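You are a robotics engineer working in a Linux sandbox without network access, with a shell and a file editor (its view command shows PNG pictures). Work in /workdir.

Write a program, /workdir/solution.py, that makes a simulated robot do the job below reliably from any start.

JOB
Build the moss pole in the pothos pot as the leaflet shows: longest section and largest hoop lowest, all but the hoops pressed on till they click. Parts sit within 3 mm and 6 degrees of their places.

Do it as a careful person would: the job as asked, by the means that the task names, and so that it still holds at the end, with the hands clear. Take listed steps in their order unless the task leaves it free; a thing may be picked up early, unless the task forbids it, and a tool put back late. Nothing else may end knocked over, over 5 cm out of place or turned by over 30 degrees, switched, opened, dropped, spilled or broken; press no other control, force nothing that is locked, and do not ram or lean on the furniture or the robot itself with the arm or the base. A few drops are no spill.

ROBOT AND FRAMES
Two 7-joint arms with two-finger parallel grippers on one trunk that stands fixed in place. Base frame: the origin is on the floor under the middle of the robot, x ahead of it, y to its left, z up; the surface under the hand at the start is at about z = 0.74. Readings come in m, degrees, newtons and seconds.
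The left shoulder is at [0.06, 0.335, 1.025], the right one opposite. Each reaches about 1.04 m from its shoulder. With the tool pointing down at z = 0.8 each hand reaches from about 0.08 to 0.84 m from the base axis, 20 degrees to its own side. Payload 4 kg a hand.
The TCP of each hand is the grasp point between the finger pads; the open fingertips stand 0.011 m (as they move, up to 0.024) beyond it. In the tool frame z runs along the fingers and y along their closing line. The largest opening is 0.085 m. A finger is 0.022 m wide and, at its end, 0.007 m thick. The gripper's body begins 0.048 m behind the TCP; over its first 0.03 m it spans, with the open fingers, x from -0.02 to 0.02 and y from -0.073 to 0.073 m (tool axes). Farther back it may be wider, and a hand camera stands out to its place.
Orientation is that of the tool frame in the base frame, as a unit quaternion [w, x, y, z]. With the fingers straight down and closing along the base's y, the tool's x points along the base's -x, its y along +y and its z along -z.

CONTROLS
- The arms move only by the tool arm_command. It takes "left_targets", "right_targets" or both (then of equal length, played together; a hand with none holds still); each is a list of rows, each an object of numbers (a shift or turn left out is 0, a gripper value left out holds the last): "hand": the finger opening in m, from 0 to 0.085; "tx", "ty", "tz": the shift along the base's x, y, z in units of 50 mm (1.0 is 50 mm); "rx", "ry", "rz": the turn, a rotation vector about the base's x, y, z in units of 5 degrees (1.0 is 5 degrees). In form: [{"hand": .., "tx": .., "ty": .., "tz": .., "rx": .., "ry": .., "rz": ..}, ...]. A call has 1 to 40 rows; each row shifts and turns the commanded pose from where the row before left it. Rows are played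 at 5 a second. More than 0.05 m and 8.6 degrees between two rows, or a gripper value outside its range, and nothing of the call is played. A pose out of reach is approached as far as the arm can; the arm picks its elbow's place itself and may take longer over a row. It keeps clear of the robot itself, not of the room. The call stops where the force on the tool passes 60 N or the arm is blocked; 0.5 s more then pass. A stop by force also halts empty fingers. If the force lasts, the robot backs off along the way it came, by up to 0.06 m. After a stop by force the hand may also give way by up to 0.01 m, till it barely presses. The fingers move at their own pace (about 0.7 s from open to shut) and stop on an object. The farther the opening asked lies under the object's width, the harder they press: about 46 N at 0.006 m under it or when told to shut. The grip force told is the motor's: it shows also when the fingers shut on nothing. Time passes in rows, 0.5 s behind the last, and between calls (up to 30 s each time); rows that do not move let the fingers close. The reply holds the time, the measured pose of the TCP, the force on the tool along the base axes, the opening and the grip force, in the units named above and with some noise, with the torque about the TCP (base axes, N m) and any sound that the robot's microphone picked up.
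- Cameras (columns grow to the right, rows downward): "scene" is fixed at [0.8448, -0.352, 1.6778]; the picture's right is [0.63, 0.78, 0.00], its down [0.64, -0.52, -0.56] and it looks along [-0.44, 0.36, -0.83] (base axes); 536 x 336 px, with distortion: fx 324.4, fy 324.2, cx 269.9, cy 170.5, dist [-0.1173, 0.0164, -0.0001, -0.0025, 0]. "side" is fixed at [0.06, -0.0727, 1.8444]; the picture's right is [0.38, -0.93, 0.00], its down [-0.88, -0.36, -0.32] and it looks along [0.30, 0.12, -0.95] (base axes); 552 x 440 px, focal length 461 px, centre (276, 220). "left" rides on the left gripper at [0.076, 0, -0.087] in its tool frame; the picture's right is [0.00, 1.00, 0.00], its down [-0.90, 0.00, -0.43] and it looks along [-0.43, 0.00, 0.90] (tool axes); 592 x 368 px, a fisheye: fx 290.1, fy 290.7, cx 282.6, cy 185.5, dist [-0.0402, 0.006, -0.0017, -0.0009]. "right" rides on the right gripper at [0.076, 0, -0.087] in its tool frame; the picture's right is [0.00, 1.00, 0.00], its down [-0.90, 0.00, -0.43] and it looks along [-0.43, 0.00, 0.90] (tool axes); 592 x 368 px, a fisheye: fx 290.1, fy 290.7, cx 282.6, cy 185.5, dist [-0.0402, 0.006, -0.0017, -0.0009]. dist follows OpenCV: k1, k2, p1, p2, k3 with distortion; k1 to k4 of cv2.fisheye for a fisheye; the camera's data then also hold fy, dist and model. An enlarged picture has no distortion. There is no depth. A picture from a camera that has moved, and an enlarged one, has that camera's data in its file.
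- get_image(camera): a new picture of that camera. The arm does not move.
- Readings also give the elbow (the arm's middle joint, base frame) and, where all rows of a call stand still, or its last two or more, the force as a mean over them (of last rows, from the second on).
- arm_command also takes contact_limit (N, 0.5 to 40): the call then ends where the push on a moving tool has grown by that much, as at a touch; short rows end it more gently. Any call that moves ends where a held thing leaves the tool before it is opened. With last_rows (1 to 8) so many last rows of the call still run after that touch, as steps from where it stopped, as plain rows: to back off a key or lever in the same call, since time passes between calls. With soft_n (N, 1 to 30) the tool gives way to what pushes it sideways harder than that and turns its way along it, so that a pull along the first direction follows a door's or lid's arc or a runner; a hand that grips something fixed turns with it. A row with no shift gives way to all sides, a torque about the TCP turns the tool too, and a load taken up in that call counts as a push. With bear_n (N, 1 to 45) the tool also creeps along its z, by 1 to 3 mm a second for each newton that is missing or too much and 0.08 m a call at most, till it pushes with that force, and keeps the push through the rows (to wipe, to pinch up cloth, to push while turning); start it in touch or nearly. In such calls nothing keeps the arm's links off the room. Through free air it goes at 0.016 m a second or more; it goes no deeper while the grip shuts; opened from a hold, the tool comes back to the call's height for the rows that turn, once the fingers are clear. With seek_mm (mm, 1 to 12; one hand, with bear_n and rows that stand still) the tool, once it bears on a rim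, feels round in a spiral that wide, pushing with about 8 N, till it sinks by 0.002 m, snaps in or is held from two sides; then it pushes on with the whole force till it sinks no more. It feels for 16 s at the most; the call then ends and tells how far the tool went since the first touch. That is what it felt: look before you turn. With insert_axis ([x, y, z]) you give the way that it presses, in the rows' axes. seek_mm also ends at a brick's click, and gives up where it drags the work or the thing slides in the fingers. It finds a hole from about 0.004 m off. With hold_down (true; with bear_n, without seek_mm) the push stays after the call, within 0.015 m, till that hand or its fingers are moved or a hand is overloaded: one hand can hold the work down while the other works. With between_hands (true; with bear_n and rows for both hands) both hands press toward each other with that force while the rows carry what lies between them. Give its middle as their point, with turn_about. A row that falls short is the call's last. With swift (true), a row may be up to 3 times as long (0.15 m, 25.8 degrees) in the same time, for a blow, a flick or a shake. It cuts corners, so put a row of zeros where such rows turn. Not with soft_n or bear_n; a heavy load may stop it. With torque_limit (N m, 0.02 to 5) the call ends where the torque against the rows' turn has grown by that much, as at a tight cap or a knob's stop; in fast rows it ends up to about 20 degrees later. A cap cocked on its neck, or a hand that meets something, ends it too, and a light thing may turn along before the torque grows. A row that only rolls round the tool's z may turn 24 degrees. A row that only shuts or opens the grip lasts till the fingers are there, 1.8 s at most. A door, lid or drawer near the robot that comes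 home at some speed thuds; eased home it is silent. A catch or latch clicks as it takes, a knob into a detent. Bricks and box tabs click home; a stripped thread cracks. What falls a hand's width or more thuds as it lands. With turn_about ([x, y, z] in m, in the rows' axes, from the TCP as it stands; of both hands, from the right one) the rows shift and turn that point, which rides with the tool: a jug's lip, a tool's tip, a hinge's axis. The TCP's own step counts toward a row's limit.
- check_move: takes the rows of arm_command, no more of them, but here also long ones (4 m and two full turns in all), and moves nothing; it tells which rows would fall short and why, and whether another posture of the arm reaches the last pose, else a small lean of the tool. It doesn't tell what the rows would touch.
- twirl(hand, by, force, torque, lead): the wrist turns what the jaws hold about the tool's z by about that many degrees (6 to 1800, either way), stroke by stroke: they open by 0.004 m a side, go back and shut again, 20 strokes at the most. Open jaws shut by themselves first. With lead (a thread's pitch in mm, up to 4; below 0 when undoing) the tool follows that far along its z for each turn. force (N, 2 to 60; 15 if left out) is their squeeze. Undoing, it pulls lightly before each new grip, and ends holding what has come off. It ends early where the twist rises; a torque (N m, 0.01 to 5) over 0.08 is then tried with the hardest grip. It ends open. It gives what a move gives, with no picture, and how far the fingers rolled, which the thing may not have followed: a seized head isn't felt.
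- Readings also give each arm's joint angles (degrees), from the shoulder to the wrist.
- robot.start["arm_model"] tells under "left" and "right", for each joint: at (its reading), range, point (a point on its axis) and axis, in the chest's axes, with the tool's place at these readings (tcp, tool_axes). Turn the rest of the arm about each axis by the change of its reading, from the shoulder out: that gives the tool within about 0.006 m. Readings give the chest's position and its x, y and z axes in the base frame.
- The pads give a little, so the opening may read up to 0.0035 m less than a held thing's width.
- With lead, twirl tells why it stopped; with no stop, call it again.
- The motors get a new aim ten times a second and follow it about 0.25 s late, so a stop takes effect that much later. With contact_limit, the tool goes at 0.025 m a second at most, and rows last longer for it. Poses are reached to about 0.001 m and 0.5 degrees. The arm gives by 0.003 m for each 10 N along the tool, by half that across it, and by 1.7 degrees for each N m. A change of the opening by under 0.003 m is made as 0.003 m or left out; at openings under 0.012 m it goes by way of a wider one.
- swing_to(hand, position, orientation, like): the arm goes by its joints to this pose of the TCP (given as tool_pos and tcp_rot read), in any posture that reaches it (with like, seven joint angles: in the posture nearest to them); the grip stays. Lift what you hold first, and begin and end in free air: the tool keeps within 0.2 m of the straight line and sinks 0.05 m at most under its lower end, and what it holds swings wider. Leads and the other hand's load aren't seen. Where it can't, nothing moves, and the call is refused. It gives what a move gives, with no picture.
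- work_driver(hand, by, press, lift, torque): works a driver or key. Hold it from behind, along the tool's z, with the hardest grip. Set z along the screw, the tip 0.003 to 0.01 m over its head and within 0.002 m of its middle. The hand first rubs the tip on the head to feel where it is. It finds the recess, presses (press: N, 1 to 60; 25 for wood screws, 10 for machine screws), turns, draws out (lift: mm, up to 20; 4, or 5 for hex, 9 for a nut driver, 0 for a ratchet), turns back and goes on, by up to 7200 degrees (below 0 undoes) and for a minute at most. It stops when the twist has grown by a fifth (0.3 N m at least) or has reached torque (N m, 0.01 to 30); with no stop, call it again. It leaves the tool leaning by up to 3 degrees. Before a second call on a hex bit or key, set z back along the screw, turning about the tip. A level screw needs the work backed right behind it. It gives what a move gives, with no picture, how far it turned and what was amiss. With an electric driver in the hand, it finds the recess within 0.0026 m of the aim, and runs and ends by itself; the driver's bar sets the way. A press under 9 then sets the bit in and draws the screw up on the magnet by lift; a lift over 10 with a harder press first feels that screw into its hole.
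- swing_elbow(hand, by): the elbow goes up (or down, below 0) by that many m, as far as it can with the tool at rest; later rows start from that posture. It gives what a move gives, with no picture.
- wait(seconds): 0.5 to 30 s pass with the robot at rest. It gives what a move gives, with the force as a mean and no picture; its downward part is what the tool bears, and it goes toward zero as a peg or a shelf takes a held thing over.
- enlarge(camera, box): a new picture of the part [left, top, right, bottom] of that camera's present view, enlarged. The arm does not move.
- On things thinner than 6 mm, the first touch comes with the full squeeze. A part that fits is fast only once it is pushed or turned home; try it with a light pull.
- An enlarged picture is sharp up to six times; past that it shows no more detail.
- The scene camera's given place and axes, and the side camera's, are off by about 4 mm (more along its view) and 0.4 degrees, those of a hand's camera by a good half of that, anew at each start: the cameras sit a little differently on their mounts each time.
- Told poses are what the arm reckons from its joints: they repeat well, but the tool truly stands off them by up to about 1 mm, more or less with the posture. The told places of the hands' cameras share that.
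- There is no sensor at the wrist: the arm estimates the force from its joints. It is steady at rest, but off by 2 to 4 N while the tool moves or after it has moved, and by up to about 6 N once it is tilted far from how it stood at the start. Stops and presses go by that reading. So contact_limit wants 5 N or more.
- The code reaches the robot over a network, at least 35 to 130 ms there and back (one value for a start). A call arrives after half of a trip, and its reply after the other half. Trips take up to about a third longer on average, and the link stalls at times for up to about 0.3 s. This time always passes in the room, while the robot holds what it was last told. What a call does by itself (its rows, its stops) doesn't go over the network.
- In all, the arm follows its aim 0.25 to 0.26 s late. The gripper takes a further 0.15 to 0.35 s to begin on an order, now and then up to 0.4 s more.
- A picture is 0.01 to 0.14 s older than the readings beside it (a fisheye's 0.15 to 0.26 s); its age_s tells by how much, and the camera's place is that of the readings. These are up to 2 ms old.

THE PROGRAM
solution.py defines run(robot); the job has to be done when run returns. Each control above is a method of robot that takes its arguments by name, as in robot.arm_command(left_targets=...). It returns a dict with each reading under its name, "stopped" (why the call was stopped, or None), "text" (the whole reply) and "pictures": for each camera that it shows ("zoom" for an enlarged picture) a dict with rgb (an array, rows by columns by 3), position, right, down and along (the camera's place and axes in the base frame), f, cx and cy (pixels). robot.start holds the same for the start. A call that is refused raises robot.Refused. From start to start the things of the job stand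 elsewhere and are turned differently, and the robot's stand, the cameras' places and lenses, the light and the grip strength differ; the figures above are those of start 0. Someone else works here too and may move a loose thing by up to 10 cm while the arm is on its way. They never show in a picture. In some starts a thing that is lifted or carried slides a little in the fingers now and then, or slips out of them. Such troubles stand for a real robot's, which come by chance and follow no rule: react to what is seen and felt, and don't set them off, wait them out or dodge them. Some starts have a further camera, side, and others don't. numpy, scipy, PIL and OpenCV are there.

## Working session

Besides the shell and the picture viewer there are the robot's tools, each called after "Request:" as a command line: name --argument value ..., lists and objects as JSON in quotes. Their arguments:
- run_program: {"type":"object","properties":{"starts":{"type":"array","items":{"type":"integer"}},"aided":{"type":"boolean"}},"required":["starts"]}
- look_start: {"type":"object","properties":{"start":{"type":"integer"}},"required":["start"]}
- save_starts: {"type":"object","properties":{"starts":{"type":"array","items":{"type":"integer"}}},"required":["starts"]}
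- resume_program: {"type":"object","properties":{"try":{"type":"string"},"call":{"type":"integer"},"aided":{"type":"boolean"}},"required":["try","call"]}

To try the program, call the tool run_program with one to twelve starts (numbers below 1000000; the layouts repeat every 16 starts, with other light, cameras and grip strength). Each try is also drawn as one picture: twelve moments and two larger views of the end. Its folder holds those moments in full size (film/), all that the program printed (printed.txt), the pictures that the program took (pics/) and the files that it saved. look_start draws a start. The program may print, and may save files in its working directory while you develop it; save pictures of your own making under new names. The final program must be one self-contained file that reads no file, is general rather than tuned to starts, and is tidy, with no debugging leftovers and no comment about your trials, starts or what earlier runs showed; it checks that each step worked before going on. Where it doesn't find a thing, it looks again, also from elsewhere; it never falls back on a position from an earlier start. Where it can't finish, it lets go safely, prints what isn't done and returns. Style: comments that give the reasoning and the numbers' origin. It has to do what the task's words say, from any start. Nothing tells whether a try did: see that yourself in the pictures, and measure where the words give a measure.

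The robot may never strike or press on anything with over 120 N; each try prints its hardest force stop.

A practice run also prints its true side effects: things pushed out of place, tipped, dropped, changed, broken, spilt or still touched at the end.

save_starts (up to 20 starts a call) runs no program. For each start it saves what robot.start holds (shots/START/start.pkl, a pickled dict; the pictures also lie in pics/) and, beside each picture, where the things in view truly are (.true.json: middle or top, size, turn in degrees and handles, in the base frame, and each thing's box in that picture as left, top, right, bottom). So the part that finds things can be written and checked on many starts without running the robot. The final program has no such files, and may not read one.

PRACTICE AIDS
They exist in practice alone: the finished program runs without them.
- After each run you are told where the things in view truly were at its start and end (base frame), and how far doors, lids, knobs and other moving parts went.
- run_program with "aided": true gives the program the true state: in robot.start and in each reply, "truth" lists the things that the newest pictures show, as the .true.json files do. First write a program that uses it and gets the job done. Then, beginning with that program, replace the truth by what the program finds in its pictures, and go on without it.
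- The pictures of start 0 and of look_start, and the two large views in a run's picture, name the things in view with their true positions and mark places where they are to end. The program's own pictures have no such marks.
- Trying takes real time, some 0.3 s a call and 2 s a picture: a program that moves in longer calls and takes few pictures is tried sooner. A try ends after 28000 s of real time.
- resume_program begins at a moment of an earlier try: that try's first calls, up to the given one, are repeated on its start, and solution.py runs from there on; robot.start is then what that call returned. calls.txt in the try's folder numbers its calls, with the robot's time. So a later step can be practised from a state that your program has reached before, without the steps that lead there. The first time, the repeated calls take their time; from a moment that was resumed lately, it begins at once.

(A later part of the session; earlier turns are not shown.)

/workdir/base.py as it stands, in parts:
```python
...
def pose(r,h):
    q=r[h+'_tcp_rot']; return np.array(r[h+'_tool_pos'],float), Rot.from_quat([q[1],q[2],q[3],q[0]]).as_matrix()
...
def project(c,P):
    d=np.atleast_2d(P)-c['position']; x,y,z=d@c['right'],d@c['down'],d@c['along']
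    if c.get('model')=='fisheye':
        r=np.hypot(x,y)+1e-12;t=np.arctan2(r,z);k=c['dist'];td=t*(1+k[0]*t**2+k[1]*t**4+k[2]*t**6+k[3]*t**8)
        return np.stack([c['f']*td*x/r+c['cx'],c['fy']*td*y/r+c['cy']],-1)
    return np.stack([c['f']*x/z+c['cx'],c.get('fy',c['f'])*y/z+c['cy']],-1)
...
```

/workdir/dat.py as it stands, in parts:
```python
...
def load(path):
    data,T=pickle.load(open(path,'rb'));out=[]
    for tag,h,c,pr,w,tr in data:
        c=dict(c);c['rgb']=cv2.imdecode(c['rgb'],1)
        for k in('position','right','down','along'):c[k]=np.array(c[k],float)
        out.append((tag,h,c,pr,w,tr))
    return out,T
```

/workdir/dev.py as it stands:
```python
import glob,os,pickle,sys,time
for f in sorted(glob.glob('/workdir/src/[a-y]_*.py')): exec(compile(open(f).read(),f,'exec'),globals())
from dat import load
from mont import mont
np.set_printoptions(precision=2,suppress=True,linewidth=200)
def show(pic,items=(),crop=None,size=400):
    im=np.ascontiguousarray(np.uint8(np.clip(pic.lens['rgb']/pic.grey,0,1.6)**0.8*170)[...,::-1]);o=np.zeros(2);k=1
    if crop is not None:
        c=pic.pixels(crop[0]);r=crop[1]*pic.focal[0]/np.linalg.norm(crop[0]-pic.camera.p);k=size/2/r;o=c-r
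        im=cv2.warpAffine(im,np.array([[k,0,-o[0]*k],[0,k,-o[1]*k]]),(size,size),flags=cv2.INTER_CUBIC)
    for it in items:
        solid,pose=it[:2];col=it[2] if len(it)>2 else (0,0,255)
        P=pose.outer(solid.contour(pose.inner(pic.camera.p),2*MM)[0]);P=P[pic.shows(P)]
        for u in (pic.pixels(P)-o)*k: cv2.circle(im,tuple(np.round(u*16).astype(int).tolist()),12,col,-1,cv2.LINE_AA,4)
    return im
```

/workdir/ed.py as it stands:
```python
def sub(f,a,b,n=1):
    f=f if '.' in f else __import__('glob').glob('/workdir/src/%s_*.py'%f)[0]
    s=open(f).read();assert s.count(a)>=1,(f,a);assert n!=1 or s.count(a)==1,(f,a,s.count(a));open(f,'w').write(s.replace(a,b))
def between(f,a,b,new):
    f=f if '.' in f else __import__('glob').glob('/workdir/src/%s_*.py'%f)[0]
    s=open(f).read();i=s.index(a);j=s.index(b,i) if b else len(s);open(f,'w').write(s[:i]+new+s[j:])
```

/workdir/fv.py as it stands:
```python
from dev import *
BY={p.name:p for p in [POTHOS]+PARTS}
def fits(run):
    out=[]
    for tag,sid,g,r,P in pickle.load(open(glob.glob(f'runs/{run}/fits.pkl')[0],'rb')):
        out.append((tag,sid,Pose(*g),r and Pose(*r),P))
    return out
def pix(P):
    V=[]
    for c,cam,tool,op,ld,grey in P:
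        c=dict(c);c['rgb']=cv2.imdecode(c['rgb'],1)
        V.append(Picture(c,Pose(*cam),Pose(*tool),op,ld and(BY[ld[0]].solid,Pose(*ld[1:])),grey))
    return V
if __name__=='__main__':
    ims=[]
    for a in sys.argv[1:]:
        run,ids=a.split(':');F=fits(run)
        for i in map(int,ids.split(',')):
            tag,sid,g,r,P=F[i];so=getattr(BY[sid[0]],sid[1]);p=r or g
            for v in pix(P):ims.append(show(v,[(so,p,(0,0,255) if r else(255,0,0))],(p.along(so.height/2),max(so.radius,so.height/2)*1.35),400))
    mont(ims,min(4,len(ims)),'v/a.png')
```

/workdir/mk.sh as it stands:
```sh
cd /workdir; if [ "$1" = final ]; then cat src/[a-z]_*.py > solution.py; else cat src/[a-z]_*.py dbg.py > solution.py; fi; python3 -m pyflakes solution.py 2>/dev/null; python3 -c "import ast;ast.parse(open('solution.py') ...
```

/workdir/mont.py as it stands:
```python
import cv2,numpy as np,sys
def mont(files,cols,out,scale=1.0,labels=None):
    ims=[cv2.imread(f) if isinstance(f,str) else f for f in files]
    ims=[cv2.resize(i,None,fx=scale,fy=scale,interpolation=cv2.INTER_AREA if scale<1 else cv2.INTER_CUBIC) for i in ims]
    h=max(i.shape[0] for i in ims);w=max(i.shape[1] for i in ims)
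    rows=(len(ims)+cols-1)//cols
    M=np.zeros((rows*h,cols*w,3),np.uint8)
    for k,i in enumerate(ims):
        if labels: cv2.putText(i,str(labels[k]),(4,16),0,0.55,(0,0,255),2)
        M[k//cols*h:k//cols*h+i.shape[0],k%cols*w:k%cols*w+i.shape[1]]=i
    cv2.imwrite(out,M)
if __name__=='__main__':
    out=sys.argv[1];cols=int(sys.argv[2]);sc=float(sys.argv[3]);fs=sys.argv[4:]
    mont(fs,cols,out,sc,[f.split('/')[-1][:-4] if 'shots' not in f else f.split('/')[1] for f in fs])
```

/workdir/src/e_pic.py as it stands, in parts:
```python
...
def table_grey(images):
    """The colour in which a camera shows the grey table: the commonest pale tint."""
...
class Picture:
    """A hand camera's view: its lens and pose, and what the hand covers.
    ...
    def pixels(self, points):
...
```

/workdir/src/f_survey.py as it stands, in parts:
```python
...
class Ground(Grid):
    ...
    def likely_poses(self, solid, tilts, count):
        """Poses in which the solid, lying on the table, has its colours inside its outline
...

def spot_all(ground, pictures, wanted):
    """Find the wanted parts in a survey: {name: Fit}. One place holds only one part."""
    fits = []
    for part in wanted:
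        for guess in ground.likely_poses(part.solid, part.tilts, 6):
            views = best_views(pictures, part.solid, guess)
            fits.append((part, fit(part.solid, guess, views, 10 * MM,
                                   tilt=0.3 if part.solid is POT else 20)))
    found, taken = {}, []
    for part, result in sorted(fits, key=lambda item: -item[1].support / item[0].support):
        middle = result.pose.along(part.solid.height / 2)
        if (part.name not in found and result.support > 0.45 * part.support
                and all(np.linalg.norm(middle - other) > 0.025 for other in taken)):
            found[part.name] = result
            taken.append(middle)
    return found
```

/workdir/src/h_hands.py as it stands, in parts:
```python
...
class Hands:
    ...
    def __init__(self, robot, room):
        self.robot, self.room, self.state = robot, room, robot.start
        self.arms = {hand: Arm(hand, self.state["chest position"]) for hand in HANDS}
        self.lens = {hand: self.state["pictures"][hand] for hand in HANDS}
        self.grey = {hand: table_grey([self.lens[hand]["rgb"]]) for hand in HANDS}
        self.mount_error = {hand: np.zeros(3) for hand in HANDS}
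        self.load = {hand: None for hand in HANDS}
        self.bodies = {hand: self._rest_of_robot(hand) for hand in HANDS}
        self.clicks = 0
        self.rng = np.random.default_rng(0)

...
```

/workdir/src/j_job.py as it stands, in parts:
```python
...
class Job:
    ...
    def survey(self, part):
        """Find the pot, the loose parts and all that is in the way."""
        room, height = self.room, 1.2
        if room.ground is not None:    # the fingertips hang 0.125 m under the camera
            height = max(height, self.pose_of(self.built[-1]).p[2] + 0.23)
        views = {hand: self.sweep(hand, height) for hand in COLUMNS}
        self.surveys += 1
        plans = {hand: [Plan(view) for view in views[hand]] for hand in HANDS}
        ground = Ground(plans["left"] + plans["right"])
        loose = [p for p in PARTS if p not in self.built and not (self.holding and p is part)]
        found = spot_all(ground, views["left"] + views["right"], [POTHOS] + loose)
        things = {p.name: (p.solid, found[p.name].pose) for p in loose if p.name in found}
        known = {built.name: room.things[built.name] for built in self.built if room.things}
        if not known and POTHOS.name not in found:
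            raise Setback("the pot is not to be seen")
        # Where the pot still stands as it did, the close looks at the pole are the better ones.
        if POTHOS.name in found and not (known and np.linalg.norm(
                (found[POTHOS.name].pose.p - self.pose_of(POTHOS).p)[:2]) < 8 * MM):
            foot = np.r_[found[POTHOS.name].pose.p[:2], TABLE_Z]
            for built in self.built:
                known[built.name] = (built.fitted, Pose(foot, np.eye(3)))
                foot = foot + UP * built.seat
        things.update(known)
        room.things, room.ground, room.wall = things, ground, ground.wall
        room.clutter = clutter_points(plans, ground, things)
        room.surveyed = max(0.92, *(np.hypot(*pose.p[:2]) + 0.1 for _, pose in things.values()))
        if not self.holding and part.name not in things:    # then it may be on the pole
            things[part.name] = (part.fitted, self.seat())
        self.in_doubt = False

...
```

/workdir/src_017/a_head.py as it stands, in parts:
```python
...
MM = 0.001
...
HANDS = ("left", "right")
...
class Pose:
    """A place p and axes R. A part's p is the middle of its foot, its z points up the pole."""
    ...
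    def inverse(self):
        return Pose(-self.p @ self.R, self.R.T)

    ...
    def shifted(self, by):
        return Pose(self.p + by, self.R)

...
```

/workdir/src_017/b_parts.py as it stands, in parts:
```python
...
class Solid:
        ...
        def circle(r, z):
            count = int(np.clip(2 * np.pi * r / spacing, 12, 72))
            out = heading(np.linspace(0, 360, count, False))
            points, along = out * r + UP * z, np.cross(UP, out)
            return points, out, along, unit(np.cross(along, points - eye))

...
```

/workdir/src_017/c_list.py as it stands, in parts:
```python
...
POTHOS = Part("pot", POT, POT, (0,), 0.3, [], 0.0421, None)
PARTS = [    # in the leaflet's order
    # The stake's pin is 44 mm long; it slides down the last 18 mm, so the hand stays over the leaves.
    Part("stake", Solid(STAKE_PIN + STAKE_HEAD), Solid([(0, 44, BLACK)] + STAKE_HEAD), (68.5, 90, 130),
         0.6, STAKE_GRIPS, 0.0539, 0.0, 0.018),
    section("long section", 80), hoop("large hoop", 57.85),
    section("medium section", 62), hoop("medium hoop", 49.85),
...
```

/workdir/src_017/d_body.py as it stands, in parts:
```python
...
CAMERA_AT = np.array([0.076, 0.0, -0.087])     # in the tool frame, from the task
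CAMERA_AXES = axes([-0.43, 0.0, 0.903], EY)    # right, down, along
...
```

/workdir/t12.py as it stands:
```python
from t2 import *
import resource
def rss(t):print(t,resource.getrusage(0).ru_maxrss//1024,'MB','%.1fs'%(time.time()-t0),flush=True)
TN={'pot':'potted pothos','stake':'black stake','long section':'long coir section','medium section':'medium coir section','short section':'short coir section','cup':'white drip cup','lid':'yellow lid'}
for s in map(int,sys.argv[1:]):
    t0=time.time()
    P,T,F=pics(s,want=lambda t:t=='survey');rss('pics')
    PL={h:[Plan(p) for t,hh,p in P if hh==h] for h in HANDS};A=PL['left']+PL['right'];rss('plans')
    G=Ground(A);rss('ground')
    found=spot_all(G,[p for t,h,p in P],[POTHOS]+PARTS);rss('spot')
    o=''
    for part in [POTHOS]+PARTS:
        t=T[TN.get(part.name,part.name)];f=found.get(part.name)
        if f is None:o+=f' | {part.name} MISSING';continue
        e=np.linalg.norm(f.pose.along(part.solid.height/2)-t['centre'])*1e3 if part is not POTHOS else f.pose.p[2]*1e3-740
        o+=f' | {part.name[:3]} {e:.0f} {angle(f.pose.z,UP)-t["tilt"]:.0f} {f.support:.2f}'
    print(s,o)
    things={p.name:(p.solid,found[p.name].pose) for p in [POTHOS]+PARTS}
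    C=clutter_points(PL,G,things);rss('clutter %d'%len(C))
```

```bash
cd /workdir; python3 - <<'EOF'
from ed import *
sub('f','''def spot_all(ground, pictures, wanted):
    """Find the wanted parts in a survey: {name: Fit}. One place holds only one part."""
    fits = []
    for part in wanted:
        for guess in ground.likely_poses(part.solid, part.tilts, 6):
''','''def spot_all(ground, pictures, wanted, last_seen):
    """Find the wanted parts in a survey: {name: Fit}. One place holds only one part."""
    fits = []
    for part in wanted:
        before = [last_seen[part.name][1]] if part.name in last_seen else []
        for guess in before + ground.likely_poses(part.solid, part.tilts, 6):
''')
sub('j','[POTHOS] + loose)','[POTHOS] + loose, room.things)')
for f in('t5.py','t7.py','t12.py'):sub(f,'[POTHOS]+PARTS)','[POTHOS]+PARTS,{})')
EOF
sh mk.sh; (while true; do free -m | awk '/Mem/{print $3}'; ps aux --sort=-rss | awk 'NR>1&&NR<4{print $6,$11,$12,$13}' | tr '\n' ' '; echo; sleep 60; done > /tmp/mem.log 2>&1 &) ; echo started
```

```text
started
```

Request:
run_program --starts '[1,5,9,10,11,12]'

```text
start 1: the program ran to its end; ended at 1490 s after 1089 calls; force stops 3, the hardest at 79 N; side effects: none; picture: runs/019_start1/film.png
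truly, at the start (base frame, m): potted pothos middle [0.487, 0.078, 0.815], turned 94.0 degrees; large hoop middle [0.598, -0.15, 0.756], turned 110.0 degrees; medium hoop middle [0.56, -0.317, 0.756], turned -152.0 degrees; small hoop middle [0.39, -0.148, 0.756], turned -126.0 degrees; black stake middle [0.372, 0.237, 0.772], turned -89.0 degrees; long coir section middle [0.594, 0.545, 0.771], turned -42.0 degrees; medium coir section middle [0.514, 0.466, 0.772], turned 54.0 degrees; short coir section middle [0.43, 0.441, 0.772], turned 49.0 degrees; white drip cup middle [0.429, -0.254, 0.775], turned -109.0 degrees; yellow lid middle [0.342, -0.359, 0.755], turned 52.0 degrees; left pole parts board middle [0.485, 0.39, 0.768], turned -85.0 degrees; right pole parts board middle [0.497, -0.225, 0.744], turned -86.0 degrees; pole leaflet middle [0.823, 0.034, 0.873], turned -98.0 degrees
truly, at the end (base frame, m): potted pothos middle [0.486, 0.079, 0.815], turned 93.0 degrees; large hoop middle [0.508, 0.089, 0.923], turned -65.0 degrees; medium hoop middle [0.507, 0.089, 0.999], turned -169.0 degrees; small hoop middle [0.508, 0.088, 1.058], turned 60.0 degrees; black stake middle [0.508, 0.088, 0.817], turned -88.0 degrees; long coir section middle [0.508, 0.088, 0.891], turned -148.0 degrees; medium coir section middle [0.508, 0.088, 0.977], turned 144.0 degrees; short coir section middle [0.508, 0.088, 1.044], turned 51.0 degrees; white drip cup middle [0.508, 0.088, 1.092], turned -19.0 degrees; yellow lid middle [0.508, 0.088, 1.116], turned -115.0 degrees; right pole parts board middle [0.497, -0.225, 0.744], turned -86.0 degrees; left pole parts board middle [0.485, 0.391, 0.768], turned -86.0 degrees
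truly, parts that move: brown carton right wall turns from 90 (shut) to 0 (open) degrees: 2 at the start, 2 to 2 on the way, 2 at the end; brown carton right top flap turns from 90 (shut) to 0 (open) degrees: -0 at the start, -0 to -0 on the way, -0 at the end; brown carton right bottom flap turns from 90 (shut) to 0 (open) degrees: -0 at the start, -0 to -0 on the way, -0 at the end; brown carton back top flap turns from 90 (shut) to 0 (open) degrees: 0 at the start, 0 to 0 on the way, 0 at the end; brown carton back bottom flap turns from 90 (shut) to 0 (open) degrees: 0 at the start, 0 to 0 on the way, 0 at the end
stake: the fingers did not get round the stake
long section: the left hand was stopped
long section: the left hand was stopped
long section: the left hand was stopped
The moss pole is built.

start 5: the program ran to its end; ended at 1299 s after 937 calls; force stops 0; side effects: none; picture: runs/019_start5/film.png
truly, at the start (base frame, m): potted pothos middle [0.52, 0.048, 0.815], turned -97.0 degrees; large hoop middle [0.623, -0.169, 0.756], turned -74.0 degrees; medium hoop middle [0.645, -0.351, 0.756], turned -89.0 degrees; small hoop middle [0.415, -0.195, 0.756], turned 30.0 degrees; black stake middle [0.416, 0.341, 0.767], turned -41.0 degrees; long coir section middle [0.671, 0.628, 0.762], turned -108.0 degrees; medium coir section middle [0.685, 0.383, 0.772], turned -76.0 degrees; short coir section middle [0.625, 0.309, 0.772], turned -167.0 degrees; white drip cup middle [0.49, -0.3, 0.775], turned -89.0 degrees; yellow lid middle [0.455, -0.395, 0.756], turned -75.0 degrees; left pole parts board middle [0.555, 0.335, 0.768], turned -90.0 degrees; right pole parts board middle [0.574, -0.274, 0.744], turned -89.0 degrees
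truly, at the end (base frame, m): potted pothos middle [0.52, 0.048, 0.815], turned -97.0 degrees; large hoop middle [0.497, 0.042, 0.923], turned 165.0 degrees; medium hoop middle [0.498, 0.042, 0.999], turned 165.0 degrees; small hoop middle [0.498, 0.042, 1.058], turned -165.0 degrees; black stake middle [0.498, 0.042, 0.817], turned -169.0 degrees; long coir section middle [0.498, 0.042, 0.891], turned -161.0 degrees; medium coir section middle [0.498, 0.042, 0.977], turned -99.0 degrees; short coir section middle [0.498, 0.042, 1.044], turned -64.0 degrees; white drip cup middle [0.497, 0.042, 1.092], turned -89.0 degrees; yellow lid middle [0.497, 0.042, 1.116], turned 84.0 degrees; right pole parts board middle [0.574, -0.274, 0.744], turned -89.0 degrees
truly, parts that move: brown carton right bottom flap turns from 90 (shut) to 0 (open) degrees: -0 at the start, -0 to -0 on the way, -0 at the end; brown carton right wall turns from 90 (shut) to 0 (open) degrees: 2 at the start, 2 to 2 on the way, 2 at the end; brown carton back bottom flap turns from 90 (shut) to 0 (open) degrees: 0 at the start, 0 to 0 on the way, 0 at the end; brown carton back wall turns from 90 (shut) to 0 (open) degrees: 178 at the start, 178 to 178 on the way, 178 at the end; brown carton back top flap turns from 90 (shut) to 0 (open) degrees: 0 at the start, 0 to 0 on the way, 0 at the end; brown carton right top flap turns from 90 (shut) to 0 (open) degrees: -0 at the start, -0 to -0 on the way, -0 at the end
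short section: the short section is not where it should be
The moss pole is built.

start 9: the program ran to its end; ended at 1407 s after 931 calls; force stops 0; side effects: none; picture: runs/019_start9/film.png
truly, at the start (base frame, m): potted pothos middle [0.541, 0.136, 0.815], turned -101.0 degrees; large hoop middle [0.619, -0.096, 0.756], turned 117.0 degrees; medium hoop middle [0.567, -0.243, 0.756], turned -92.0 degrees; small hoop middle [0.451, -0.062, 0.756], turned -75.0 degrees; black stake middle [0.622, 0.313, 0.772], turned -95.0 degrees; long coir section middle [0.464, 0.51, 0.772], turned 92.0 degrees; medium coir section middle [0.46, 0.571, 0.771], turned -120.0 degrees; short coir section middle [0.34, 0.523, 0.772], turned -117.0 degrees; white drip cup middle [0.414, -0.186, 0.775], turned -92.0 degrees; yellow lid middle [0.38, -0.28, 0.756], turned -151.0 degrees; right pole parts board middle [0.5, -0.163, 0.744], turned -92.0 degrees; left pole parts board middle [0.478, 0.44, 0.768], turned -88.0 degrees; pole leaflet middle [0.817, 0.17, 0.873], turned -89.0 degrees
truly, at the end (base frame, m): potted pothos middle [0.541, 0.136, 0.815], turned -101.0 degrees; large hoop middle [0.518, 0.131, 0.923], turned 14.0 degrees; medium hoop middle [0.518, 0.132, 0.999], turned -165.0 degrees; small hoop middle [0.519, 0.131, 1.058], turned -120.0 degrees; black stake middle [0.518, 0.131, 0.817], turned -114.0 degrees; long coir section middle [0.518, 0.131, 0.891], turned 68.0 degrees; medium coir section middle [0.518, 0.131, 0.977], turned -123.0 degrees; short coir section middle [0.518, 0.131, 1.044], turned 85.0 degrees; white drip cup middle [0.518, 0.131, 1.092], turned -121.0 degrees; yellow lid middle [0.518, 0.131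, 1.116], turned 74.0 degrees; left pole parts board middle [0.478, 0.44, 0.768], turned -88.0 degrees; right pole parts board middle [0.5, -0.163, 0.744], turned -92.0 degrees
truly, parts that move: brown carton right bottom flap turns from 90 (shut) to 0 (open) degrees: -0 at the start, -0 to -0 on the way, -0 at the end; brown carton right wall turns from 90 (shut) to 0 (open) degrees: 2 at the start, 2 to 2 on the way, 2 at the end; brown carton back bottom flap turns from 90 (shut) to 0 (open) degrees: 0 at the start, 0 to 0 on the way, 0 at the end; brown carton back wall turns from 90 (shut) to 0 (open) degrees: 178 at the start, 178 to 178 on the way, 178 at the end; brown carton right top flap turns from 90 (shut) to 0 (open) degrees: -0 at the start, -0 to -0 on the way, -0 at the end
The moss pole is built.

start 10: the program ran to its end; ended at 1305 s after 886 calls; force stops 0; side effects: none; picture: runs/019_start10/film.png
truly, at the start (base frame, m): potted pothos middle [0.508, 0.035, 0.815], turned -92.0 degrees; large hoop middle [0.525, -0.215, 0.756], turned -90.0 degrees; medium hoop middle [0.55, -0.374, 0.756], turned -71.0 degrees; small hoop middle [0.294, -0.116, 0.754], turned 23.0 degrees; black stake middle [0.342, 0.278, 0.772], turned -1.0 degrees; long coir section middle [0.468, 0.48, 0.771], turned -5.0 degrees; medium coir section middle [0.553, 0.472, 0.771], turned 175.0 degrees; short coir section middle [0.378, 0.197, 0.771], turned -17.0 degrees; white drip cup middle [0.323, -0.301, 0.775], turned -111.0 degrees; yellow lid middle [0.313, -0.385, 0.756], turned 140.0 degrees; right pole parts board middle [0.455, -0.275, 0.744], turned -90.0 degrees; pole leaflet middle [0.774, -0.098, 0.873], turned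 -89.0 degrees; left pole parts board middle [0.468, 0.344, 0.768], turned -94.0 degrees
truly, at the end (base frame, m): potted pothos middle [0.508, 0.035, 0.815], turned -92.0 degrees; large hoop middle [0.486, 0.027, 0.923], turned -165.0 degrees; medium hoop middle [0.486, 0.027, 0.999], turned 149.0 degrees; small hoop middle [0.486, 0.027, 1.058], turned 165.0 degrees; black stake middle [0.486, 0.027, 0.817], turned -171.0 degrees; long coir section middle [0.486, 0.027, 0.891], turned -139.0 degrees; medium coir section middle [0.486, 0.027, 0.977], turned 132.0 degrees; short coir section middle [0.486, 0.027, 1.044], turned -99.0 degrees; white drip cup middle [0.486, 0.027, 1.092], turned 99.0 degrees; yellow lid middle [0.486, 0.027, 1.116], turned 48.0 degrees; right pole parts board middle [0.455, -0.275, 0.744], turned -90.0 degrees; left pole parts board middle [0.468, 0.344, 0.768], turned -94.0 degrees; green tape gun middle [0.446, 0.698, 0.769], turned 4.0 degrees
truly, parts that move: brown carton right wall turns from 90 (shut) to 0 (open) degrees: 2 at the start, 2 to 2 on the way, 2 at the end; brown carton right top flap turns from 90 (shut) to 0 (open) degrees: -0 at the start, -0 to -0 on the way, -0 at the end; brown carton right bottom flap turns from 90 (shut) to 0 (open) degrees: -0 at the start, -0 to -0 on the way, -0 at the end; brown carton back wall turns from 90 (shut) to 0 (open) degrees: 178 at the start, 178 to 178 on the way, 178 at the end
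The moss pole is built.

start 11: the program ran to its end; ended at 1361 s after 991 calls; force stops 0; side effects: none; picture: runs/019_start11/film.png
truly, at the start (base frame, m): potted pothos middle [0.535, -0.07, 0.815], turned -90.0 degrees; large hoop middle [0.572, -0.255, 0.756], turned 95.0 degrees; medium hoop middle [0.627, -0.464, 0.756], turned 169.0 degrees; small hoop middle [0.356, -0.219, 0.754], turned -54.0 degrees; black stake middle [0.45, 0.052, 0.757], turned -16.0 degrees; long coir section middle [0.595, 0.382, 0.771], turned -49.0 degrees; medium coir section middle [0.509, 0.281, 0.772], turned -174.0 degrees; short coir section middle [0.658, -0.059, 0.763], turned -88.0 degrees; white drip cup middle [0.441, -0.387, 0.775], turned 115.0 degrees; yellow lid middle [0.5, -0.507, 0.756], turned 163.0 degrees; right pole parts board middle [0.505, -0.375, 0.744], turned -90.0 degrees; left pole parts board middle [0.512, 0.235, 0.768], turned -88.0 degrees; pole leaflet middle [0.812, -0.034, 0.873], turned -89.0 degrees
truly, at the end (base frame, m): potted pothos middle [0.535, -0.07, 0.815], turned -90.0 degrees; large hoop middle [0.513, -0.08, 0.923], turned 61.0 degrees; medium hoop middle [0.513, -0.079, 0.999], turned 166.0 degrees; small hoop middle [0.513, -0.079, 1.058], turned -120.0 degrees; black stake middle [0.513, -0.079, 0.817], turned 86.0 degrees; long coir section middle [0.513, -0.079, 0.891], turned -131.0 degrees; medium coir section middle [0.513, -0.079, 0.977], turned 156.0 degrees; short coir section middle [0.513, -0.079, 1.044], turned 127.0 degrees; white drip cup middle [0.513, -0.079, 1.092], turned -113.0 degrees; yellow lid middle [0.513, -0.079, 1.116], turned 59.0 degrees; right pole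 parts board middle [0.505, -0.375, 0.744], turned -90.0 degrees; green tape gun middle [0.497, 0.598, 0.769], turned 4.0 degrees
truly, parts that move: brown carton right bottom flap turns from 90 (shut) to 0 (open) degrees: -0 at the start, -0 to -0 on the way, -0 at the end; brown carton right wall turns from 90 (shut) to 0 (open) degrees: 2 at the start, 2 to 2 on the way, 2 at the end; brown carton right top flap turns from 90 (shut) to 0 (open) degrees: -0 at the start, -0 to -0 on the way, -0 at the end; brown carton back bottom flap turns from 90 (shut) to 0 (open) degrees: 0 at the start, 0 to 0 on the way, 0 at the end; brown carton back wall turns from 90 (shut) to 0 (open) degrees: 178 at the start, 178 to 178 on the way, 178 at the end
short section: no clear way for the left arm
cup: the cup is no longer where it was
The moss pole is built.

start 12: the program ran to its end; ended at 1410 s after 964 calls; force stops 0; side effects: none; picture: runs/019_start12/film.png
truly, at the start (base frame, m): potted pothos middle [0.459, 0.002, 0.815], turned -1.0 degrees; large hoop middle [0.621, -0.197, 0.756], turned -174.0 degrees; medium hoop middle [0.565, -0.36, 0.756], turned -162.0 degrees; small hoop middle [0.446, -0.161, 0.756], turned 91.0 degrees; black stake middle [0.404, 0.492, 0.772], turned 60.0 degrees; long coir section middle [0.578, 0.391, 0.772], turned -62.0 degrees; medium coir section middle [0.465, 0.401, 0.772], turned 99.0 degrees; short coir section middle [0.416, 0.13, 0.763], turned 111.0 degrees; white drip cup middle [0.403, -0.308, 0.775], turned -168.0 degrees; yellow lid middle [0.427, -0.413, 0.756], turned 46.0 degrees; left pole parts board middle [0.49, 0.355, 0.768], turned -96.0 degrees; right pole parts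 board middle [0.502, -0.271, 0.744], turned -88.0 degrees; pole leaflet middle [0.822, 0.072, 0.873], turned -92.0 degrees
truly, at the end (base frame, m): potted pothos middle [0.459, 0.001, 0.815], turned -1.0 degrees; large hoop middle [0.467, -0.021, 0.923], turned 98.0 degrees; medium hoop middle [0.467, -0.021, 0.999], turned 165.0 degrees; small hoop middle [0.468, -0.02, 1.058], turned 93.0 degrees; black stake middle [0.467, -0.021, 0.817], turned -179.0 degrees; long coir section middle [0.467, -0.021, 0.891], turned -138.0 degrees; medium coir section middle [0.467, -0.021, 0.977], turned 84.0 degrees; short coir section middle [0.467, -0.021, 1.044], turned 41.0 degrees; white drip cup middle [0.467, -0.021, 1.092], turned 72.0 degrees; yellow lid middle [0.467, -0.021, 1.116], turned -59.0 degrees; right pole parts board middle [0.502, -0.271, 0.744], turned -88.0 degrees; left pole parts board middle [0.49, 0.355, 0.768], turned -96.0 degrees
truly, parts that move: brown carton right bottom flap turns from 90 (shut) to 0 (open) degrees: -0 at the start, -0 to -0 on the way, -0 at the end; brown carton right wall turns from 90 (shut) to 0 (open) degrees: 2 at the start, 2 to 2 on the way, 2 at the end; brown carton right top flap turns from 90 (shut) to 0 (open) degrees: -0 at the start, -0 to -0 on the way, -0 at the end; brown carton back bottom flap turns from 90 (shut) to 0 (open) degrees: 0 at the start, 0 to 0 on the way, 0 at the end
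medium section: the medium section is not where it should be
The moss pole is built.
```

```bash
cd /workdir; sort -n /tmp/mem.log | grep -v '[a-z]' | tail -1; tail -4 /tmp/mem.log | cut -c1-200; sed -n 1,75p runs/019_start1/log.txt | cut -c1-190
```

```text
1759
270
270
   0.0 #0 > survey 
 104.3 #90 < survey ({'stake': [338.4, 238.2, 771.4], 'long section': [555.5, 506.7, 771.8], 'large hoop': [600.2, -149.8, 747.3], 'medium section': [477.4, 494.2, 771.5], 'medium hoop': [56
 104.3 #90 > inspect pot
 142.9 #105   find F0 n 3 sup 0.44/0.30 d ([-2.9, -1.9, -0.1], 0.2) 0.52 0.55 0.56 0.51 0.54 0.00 0.55 0.55 0.57 0.50 0.48 0.00 0.32 0.51 0.48 0.52 0.52 0.44 0.00 0.39 0.43 0.43 0.48 0.51
 142.9 #105 < inspect [506.8, 87.4, 739.9] tilt 0.2
 142.9 #105 > inspect stake
 164.1 #117   find F1 n 3 sup 0.69/0.60 d ([-1.2, -1.5, 1.3], 0.4) 0.94
 164.1 #117 < inspect [337.2, 236.7, 772.7] tilt 89.9
 164.1 #117 < choose_pick STAGE left m0.2 w18 slack14 th90^ tilt0 exit0
 176.9 #124   last F2 sup 0.73 [0.2, 0.2, -0.6]
 182.2 #129   ! arm_command row 7 (left hand): TOUCH None [('left', [-0.4, -0.5, 0.7], 0.0325)]
 183.9 #131 SETBACK the fingers did not get round the stake
 183.9 #131 > survey 
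 266.5 #208 < survey ({'stake': [329.0, 181.0, 743.4], 'long section': [556.0, 507.3, 771.5], 'large hoop': [600.1, -149.7, 747.2], 'medium section': [477.6, 494.9, 771.5], 'medium hoop': [5
 266.5 #208 > inspect pot
 294.1 #221   find F3 n 3 sup 0.44/0.30 d ([1.3, 2.1, -0.1], 0.1) 0.51 0.52 0.48 0.49 0.53 0.00 0.54 0.56 0.54 0.49 0.42 0.00 0.32 0.47 0.51 0.50 0.52 0.42 0.00 0.23 0.39 0.37 0.46 0.51
 294.1 #221 < inspect [508.2, 89.5, 739.7] tilt 0.1
 294.1 #221 > inspect stake
 308.2 #233   find F4 n 3 sup 0.71/0.60 d ([-1.3, 0.0, 1.7], 0.6) 0.33 0.92
 308.2 #233 < inspect [327.7, 181.0, 745.0] tilt 68.5
 308.2 #233 < choose_pick left m-0.2 w18 slack14 th30v tilt40 exit0
 314.2 #238   last F5 sup 0.71 [-0.2, 0.5, 0.3]
 322.6 #245 < take 0.018
 322.6 #245 > set_on stake
 323.6 #247   find F6 n 1 sup 0.84/0.48 d ([0.0, -0.1, -0.0], 1.2) 
 346.1 #261   find F7 n 3 sup 0.26/0.30 d ([-1.8, 1.8, 0.3], 0.3) 0.47 0.48 0.56 0.51 0.58 0.31 0.00 0.00 0.00
 346.1 #261 < measure_seat [506.4, 91.1, 782.2] tilt 0.0
 354.6 #266   find F8 n 1 sup 0.73/0.48 d ([3.3, -0.8, -1.0], 2.1) 
 359.1 #272   find F9 n 1 sup 0.72/0.48 d ([-0.2, 0.2, 0.1], 0.1) 
 365.6 #277 < lower (np.True_, [0.7, -0.4, 18.2])
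 365.6 #277 > let_go ('[507.0, 90.5, 800.4] tilt 0.2', [-0.1, 0.7, 0.2])
 378.0 #290   find F10 n 3 sup 0.57/0.60 d ([0.4, -1.1, -0.0], 0.3) 1.00
 378.0 #290 < set_on (True, '[506.9, 90.0, 782.1] tilt 0.3')
 378.0 #290 > press stake
 389.9 #298   ! arm_command row 6 (left hand): TOUCH None [('left', [0.1, 0.9, -0.2], 0.0)]
 395.9 #306   ! arm_command  snap [('left', [-6.1, 5.3, 25.1], 0.0)]
 398.2 #308 < press (None, '[506.9, 90.0, 782.1] tilt 0.3')
 398.2 #308 > inspect long section
 414.3 #321   find F11 n 3 sup 0.70/0.55 d ([-1.1, -0.3, 0.2], 0.4) 1.00
 414.3 #321 < inspect [554.9, 507.1, 771.7] tilt 90.7
 414.3 #321 < choose_pick left m-1.2 w45 slack14 th90v tilt15 exit0
 429.1 #329   last F12 sup 0.64 [-1.5, -1.0, -0.1]
 438.6 #336 < take 0.0445
 438.6 #336 > set_on long section
 439.6 #338   find F13 n 1 sup 0.53/0.44 d ([0.3, -0.3, 0.7], 0.7) 
 466.3 #355   find F14 n 3 sup 0.60/0.60 d ([0.9, -2.3, -1.3], 0.1) 0.08 0.58 0.00 0.86
 466.3 #355 < measure_seat [507.3, 88.9, 834.8] tilt 0.0
 471.6 #360   find F15 n 1 sup 0.58/0.44 d ([-0.0, -1.9, -0.3], 0.2) 
 475.0 #364   ! arm_command row 1 (left hand): the force on the tool passed its limit at 73 N (the readings are from  None [('left', [0.2, 4.6, 3.5], 0.0445)]
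 475.0 #364 SETBACK the left hand was stopped
 476.5 #365 > set_on long section
 477.6 #367   find F16 n 1 sup 0.61/0.44 d ([-0.3, 0.3, 0.4], 0.1) 
 490.5 #378   find F17 n 3 sup 0.61/0.60 d ([-1.7, 0.7, -0.2], 0.1) 0.08 0.61 0.00 0.89
 490.5 #378 < measure_seat [505.7, 89.5, 834.6] tilt 0.0
 496.2 #383   find F18 n 1 sup 0.59/0.44 d ([0.0, -0.1, 0.4], 0.4) 
 499.7 #387   ! arm_command row 1 (left hand): the force on the tool passed its limit at 78 N (the readings are from  None [('left', [0.3, 3.2, 0.1], 0.044)]
 499.7 #387 SETBACK the left hand was stopped
 501.2 #388 > set_on long section
 502.3 #390   find F19 n 1 sup 0.61/0.44 d ([-0.3, -0.0, -0.1], 0.2) 
 514.9 #401   find F20 n 3 sup 0.58/0.60 d ([0.1, -0.4, 0.2], 0.0) 0.06 0.59 0.00 0.88
 514.9 #401 < measure_seat [505.8, 89.2, 834.8] tilt 0.0
 520.5 #406   find F21 n 1 sup 0.60/0.44 d ([0.2, -0.3, 0.2], 0.1) 
 524.0 #410   ! arm_command row 1 (left hand): the force on the tool passed its limit at 79 N (the readings are from  None [('left', [-0.3, 6.0, -0.1], 0.0445)]
 524.0 #410 SETBACK the left hand was stopped
 525.5 #411 > lay_down long section
 541.5 #415   ! arm_command row 22 (left hand): TOUCH None [('left', [0.0, 0.9, 0.3], 0.0445)]
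 541.5 #415 > let_go ('[607.6, 264.5, 770.5] tilt 89.9', [0.0, 0.9, 0.3])
 544.2 #417 < lay_down (None, '[607.6, 264.5, 770.5] tilt 89.9')
 544.2 #417 > inspect long section
 560.9 #429   find F22 n 3 sup 0.72/0.55 d ([-4.2, -0.6, 1.2], 0.5) 0.95
 560.9 #429 < inspect [603.4, 263.9, 771.6] tilt 90.3
 560.9 #429 < choose_pick left m-0.4 w18 slack14 th70v tilt20 exit0
 568.9 #434   last F23 sup 0.73 [-0.4, -0.9, 0.1]
 577.9 #441 < take 0.0175
 577.9 #441 > set_on long section
```

```bash
cd /workdir; pkill -f "free -m" ; pkill -f "sleep 60"; grep -v '[a-z]' /tmp/mem.log | grep . | tr '\n' ' ' | cut -c1-700; echo; sed -n 355,366p runs/019_start1/calls.txt; ls runs/019_start1/film; ls runs/019_start1/pics | sed -n 60,90p | tr '\n' ' '
```

```text
356 657 746 1645 1556 1557 1588 1586 1577 1578 1580 1585 1595 1565 1565 1567 1576 1577 1574 1578 1579 1759 1684 1688 1686 1501 578 571 562 343 334 327 327 287 288 276 279 279 277 277 278 277 277 277 277 277 276 277 277 276 276 276 276 276 276 276 276 276 276 275 275 275 276 276 274 271 271 271 272 273 273 273 273 274 273 271 271 273 272 271 270 268 268 268 268 268 268 268 268 268 268 269 269 269 269 269 269 269 269 269 269 269 269 269 269 269 269 269 269 269 269 269 269 269 269 269 269 269 269 269 269 269 271 271 271 271 271 271 270 270 270 270 270 270 270 270 270 270 270 270 270 270 

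355 466.3 s enlarge
356 467.6 s swing_to
357 469.5 s swing_to
358 470.5 s swing_to
359 471.6 s wait
360 471.6 s enlarge
361 472.7 s arm_command
362 473.4 s arm_command
363 474.2 s arm_command
364 475.0 s arm_command
365 476.5 s wait
366 477.6 s wait
00_0s.png
01_53s.png
02_88s.png
03_163s.png
04_228s.png
05_366s.png
06_506s.png
07_734s.png
08_861s.png
09_1063s.png
10_1243s.png
11_1490s.png
093_left.png 096_zoom.json 096_zoom.png 099_left.json 099_left.png 1006_zoom.json 1006_zoom.png 1012_zoom.json 1012_zoom.png 1018_zoom.json 1018_zoom.png 1023_zoom.json 1023_zoom.png 1026_zoom.json 1026_zoom.png 1032_zoom.json 1032_zoom.png 103_left.json 103_left.png 1042_zoom.json 1042_zoom.png 1045_zoom.json 1045_zoom.png 1048_zoom.json 1048_zoom.png 106_left.json 106_left.png 1072_zoom.json 1072_zoom.png 1075_zoom.json 1075_zoom.png 
```

```bash
cd /workdir; cat > exp9.py <<'EOF'
def run(robot):
    r=robot.start;h='left'
    print(pose(r,h),r['left_force'],r['left_ft_torque'],r['left_joint angles'],r['left_elbow'])
    p,R=pose(r,h)
    for cam in('scene','side'):
        try:
            c=robot.get_image(camera=cam)['pictures'][cam];u=project(c,p-R[:,2]*0.2)[0];H,W=c['rgb'].shape[:2];k=90
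            z=robot.enlarge(camera=cam,box=[int(max(u[0]-k,0)),int(max(u[1]-k,0)),int(min(u[0]+k,W)),int(min(u[1]+k,H))])['pictures']['zoom']
            cv2.imwrite(cam+'_z.png',z['rgb'][...,::-1])
        except Exception as e:print(e)
    for i in range(3):
        r=robot.arm_command(left_targets=[{'tz':0.04}]);print(r['left_tool_pos'],r['left_force'],r['left_ft_torque'],r['left_joint angles'])
    pickle.dump({k:v for k,v in r.items() if k!='pictures'},open('r.pkl','wb'))
EOF
cat base.py exp9.py > solution.py
```

```text
(no output)
```

Request:
resume_program --try "019_start1" --call 363

```text
start 1: the program ran to its end; ended at 477 s after 7 calls; force stops 0; side effects: mp pot is still touched; mp section0 is still touched; picture: runs/020_start1/film.png
truly, at the start (base frame, m): potted pothos middle [0.487, 0.078, 0.815], turned 94.0 degrees; large hoop middle [0.598, -0.15, 0.756], turned 110.0 degrees; medium hoop middle [0.56, -0.317, 0.756], turned -152.0 degrees; small hoop middle [0.39, -0.148, 0.756], turned -126.0 degrees; black stake middle [0.372, 0.237, 0.772], turned -89.0 degrees; long coir section middle [0.594, 0.545, 0.771], turned -42.0 degrees; medium coir section middle [0.514, 0.466, 0.772], turned 54.0 degrees; short coir section middle [0.43, 0.441, 0.772], turned 49.0 degrees; white drip cup middle [0.429, -0.254, 0.775], turned -109.0 degrees; yellow lid middle [0.342, -0.359, 0.755], turned 52.0 degrees; left pole parts board middle [0.485, 0.39, 0.768], turned -85.0 degrees; right pole parts board middle [0.497, -0.225, 0.744], turned -86.0 degrees; pole leaflet middle [0.823, 0.034, 0.873], turned -98.0 degrees
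truly, at the end (base frame, m): potted pothos middle [0.487, 0.08, 0.816], turned 93.0 degrees; large hoop middle [0.598, -0.15, 0.756], turned 110.0 degrees; medium hoop middle [0.56, -0.317, 0.756], turned -152.0 degrees; small hoop middle [0.39, -0.148, 0.756], turned -126.0 degrees; black stake middle [0.508, 0.09, 0.818], turned -88.0 degrees; long coir section middle [0.51, 0.09, 0.923], turned 71.0 degrees; medium coir section middle [0.514, 0.467, 0.772], turned 53.0 degrees; short coir section middle [0.43, 0.442, 0.772], turned 49.0 degrees; white drip cup middle [0.429, -0.254, 0.775], turned -109.0 degrees; yellow lid middle [0.342, -0.359, 0.755], turned 52.0 degrees; pole leaflet middle [0.823, 0.034, 0.873], turned -98.0 degrees; left pole parts board middle [0.485, 0.391, 0.768], turned -86.0 degrees; right pole parts board middle [0.497, -0.225, 0.744], turned -86.0 degrees
truly, parts that move: brown carton right wall turns from 90 (shut) to 0 (open) degrees: 2 at the start, 2 to 2 on the way, 2 at the end; brown carton right bottom flap turns from 90 (shut) to 0 (open) degrees: -0 at the start, -0 to -0 on the way, -0 at the end; brown carton back wall turns from 90 (shut) to 0 (open) degrees: 178 at the start, 178 to 178 on the way, 178 at the end; brown carton back top flap turns from 90 (shut) to 0 (open) degrees: 0 at the start, 0 to 0 on the way, 0 at the end
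(array([0.5143, 0.1038, 0.9269]), array([[ 0.02957244,  0.97047157, -0.23939591],
       [ 0.06083513, -0.24080412, -0.9686653 ],
       [-0.99770966,  0.01408211, -0.06615992]])) [-1.2, 21.3, 49.2] [5.75, -1.62, 0.5] [-8.2, 62.8, -0.4, 86.5, -68.7, 97.4, -27.9] [0.43, 0.3891, 1.217]
[0.5136, 0.1025, 0.9281] [-1.6, 19.4, 48.9] [5.77, -1.47, 0.55] [-8.2, 62.8, -0.5, 86.5, -68.8, 97.6, -28.1]
[0.5129, 0.1008, 0.9301] [-2.9, 18.7, 47.8] [5.51, -1.35, 0.53] [-8.1, 63.0, -0.8, 86.2, -68.8, 97.9, -28.5]
[0.5118, 0.0995, 0.9314] [-2.9, 17.1, 46.1] [5.16, -1.38, 0.61] [-8.1, 63.1, -1.0, 86.3, -68.8, 98.2, -28.4]
```

```bash
cd /workdir; ls runs/020_start1; python3 -c "
import cv2,glob
from mont import mont
mont([cv2.resize(cv2.imread(f),(600,600)) for f in sorted(glob.glob('runs/020_start1/*_z.png'))],2,'v/a.png')"
```

```text
calls.txt
film
film.png
pics
printed.txt
r.pkl
scene_z.png
side_z.png
solution.py
```

View /workdir/v/a.png

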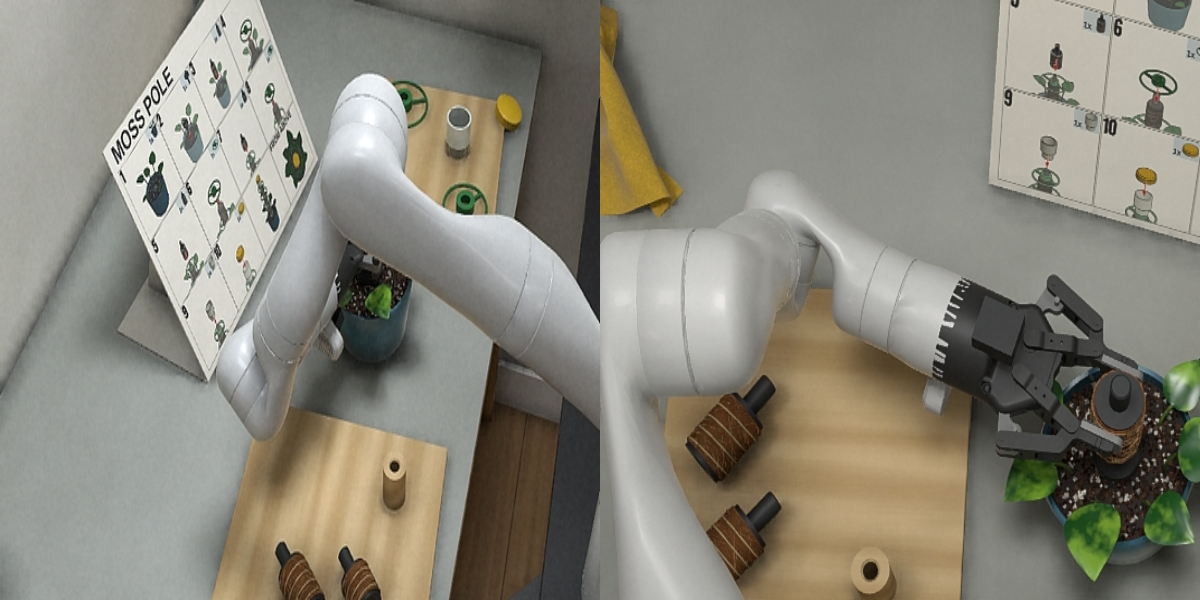

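```bash
cd /workdir; cat > t13.py <<'EOF'
from fv import *
F=fits('019_start1');ims=[]
for i in(3,7,14):
    tag,sid,g,r,P=F[i]
    for v in pix(P)[:2 if i==3 else 1]:
        c=np.array([0.508,0.089,0.83]);im=show(v,[],(c,0.14),500)
        o=v.pixels(c);rr=0.14*v.focal[0]/np.linalg.norm(c-v.camera.p);k=250/rr
        for q in([0.546,0.177,0.827],[0.546,0.186,0.847],[0.546,0.195,0.867]):
            u=(v.pixels(np.array(q))-o+rr)*k;cv2.circle(im,tuple(u.astype(int).tolist()),4,(0,0,255),-1)
        ims.append(im)
mont(ims,2,'v/a.png')
EOF
python3 t13.py
```

```text
(no output)
```

View /workdir/v/a.png

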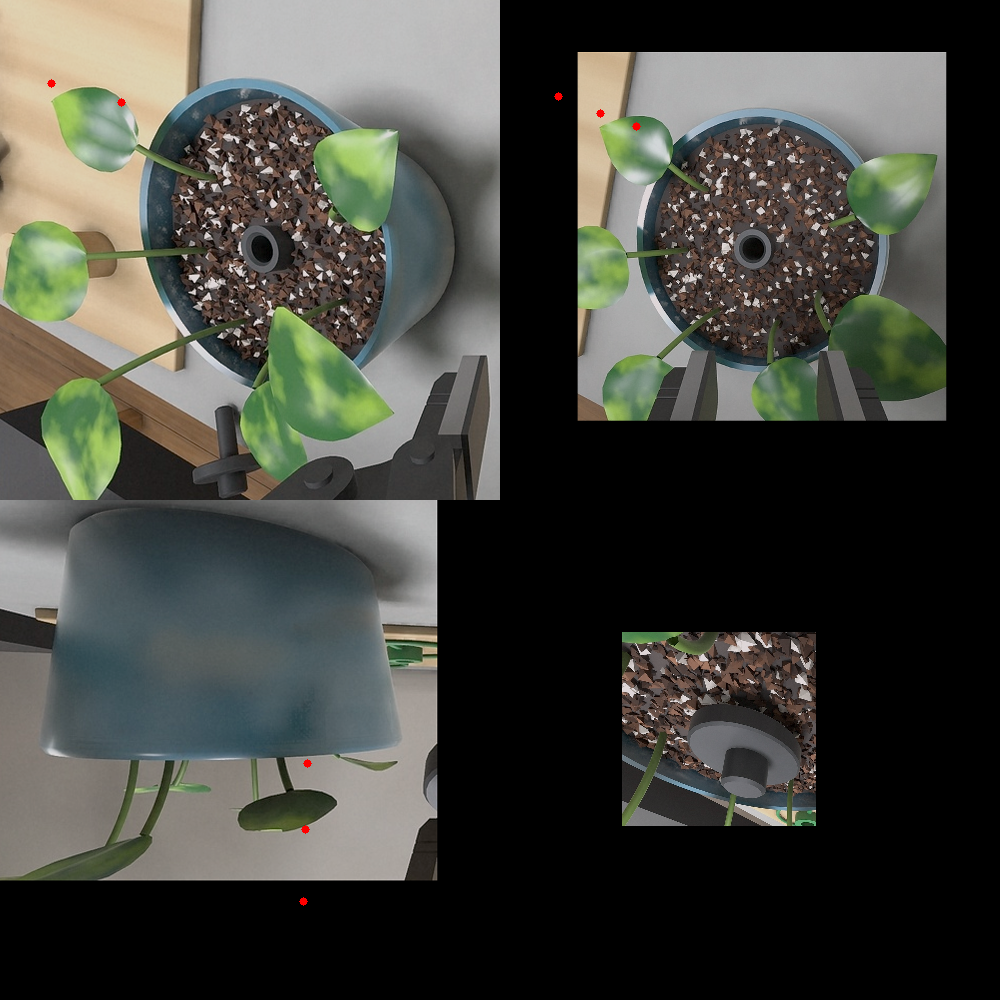

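```bash
cd /workdir; cat runs/019_start1/pics/093_left.json | cut -c1-600; cat > sv.py <<'EOF'
# rebuild the first survey of a run from its saved pictures
from fv import *
import json
def survey_pics(run,first=0,last=91):
    out={'left':[],'right':[]}
    for f in sorted(glob.glob(f'runs/{run}/pics/*.json'),key=lambda f:int(os.path.basename(f).split('_')[0])):
        n,h=os.path.basename(f)[:-5].split('_')[:2]
        if h not in HANDS or not first<int(n)<=last or 'true' in f:continue
        c=json.load(open(f));c={k:np.array(v) if isinstance(v,list) else v for k,v in c.items()};c['rgb']=cv2.imread(f[:-4]+'png')[...,::-1].copy()
        cam=Pose(c['position'],np.column_stack([c['right'],c['down'],c['along']]));out[h].append((c,cam))
    L=open(f'runs/{run}/log.txt').read().split('\n')[1];things,off=eval(L[L.index('('):])
    V={}
    for h in HANDS:
        g=table_grey([c['rgb'] for c,_ in out[h]]);V[h]=[]
        for c,cam in out[h]:
            tool=cam@Pose(CAMERA_AT,CAMERA_AXES).inverse()
            V[h].append(Picture(c,cam.shifted(tool.R@np.array(off[h])*MM),tool,0.085,None,g))
    return V,things
if __name__=='__main__':
    V,T=survey_pics(sys.argv[1]);print({h:len(v) for h,v in V.items()},T['pot'])
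EOF
python3 sv.py 019_start1; ls runs/019_start1/pics | sort -n | head -20 | tr '\n' ' '
```

```text
{"position": [0.559, 0.5002, 1.1994], "right": [0.0016, -1.0, 0.0039], "down": [-0.9984, -0.0013, 0.056], "along": [-0.056, -0.0039, -0.9984], "f": 290.1, "cx": 282.6, "cy": 185.5, "fy": 290.7, "dist": [-0.0402, 0.006, -0.0017, -0.0009], "model": "fisheye", "age_s": 0.224}
{'left': 8, 'right': 12} [509.8, 89.3, 740.0]
000_left.json 000_left.png 000_right.json 000_right.png 000_scene.json 000_scene.png 000_side.json 000_side.png 008_right.json 008_right.png 011_right.json 011_right.png 015_right.json 015_right.png 018_right.json 018_right.png 022_right.json 022_right.png 025_right.json 025_right.png 
```

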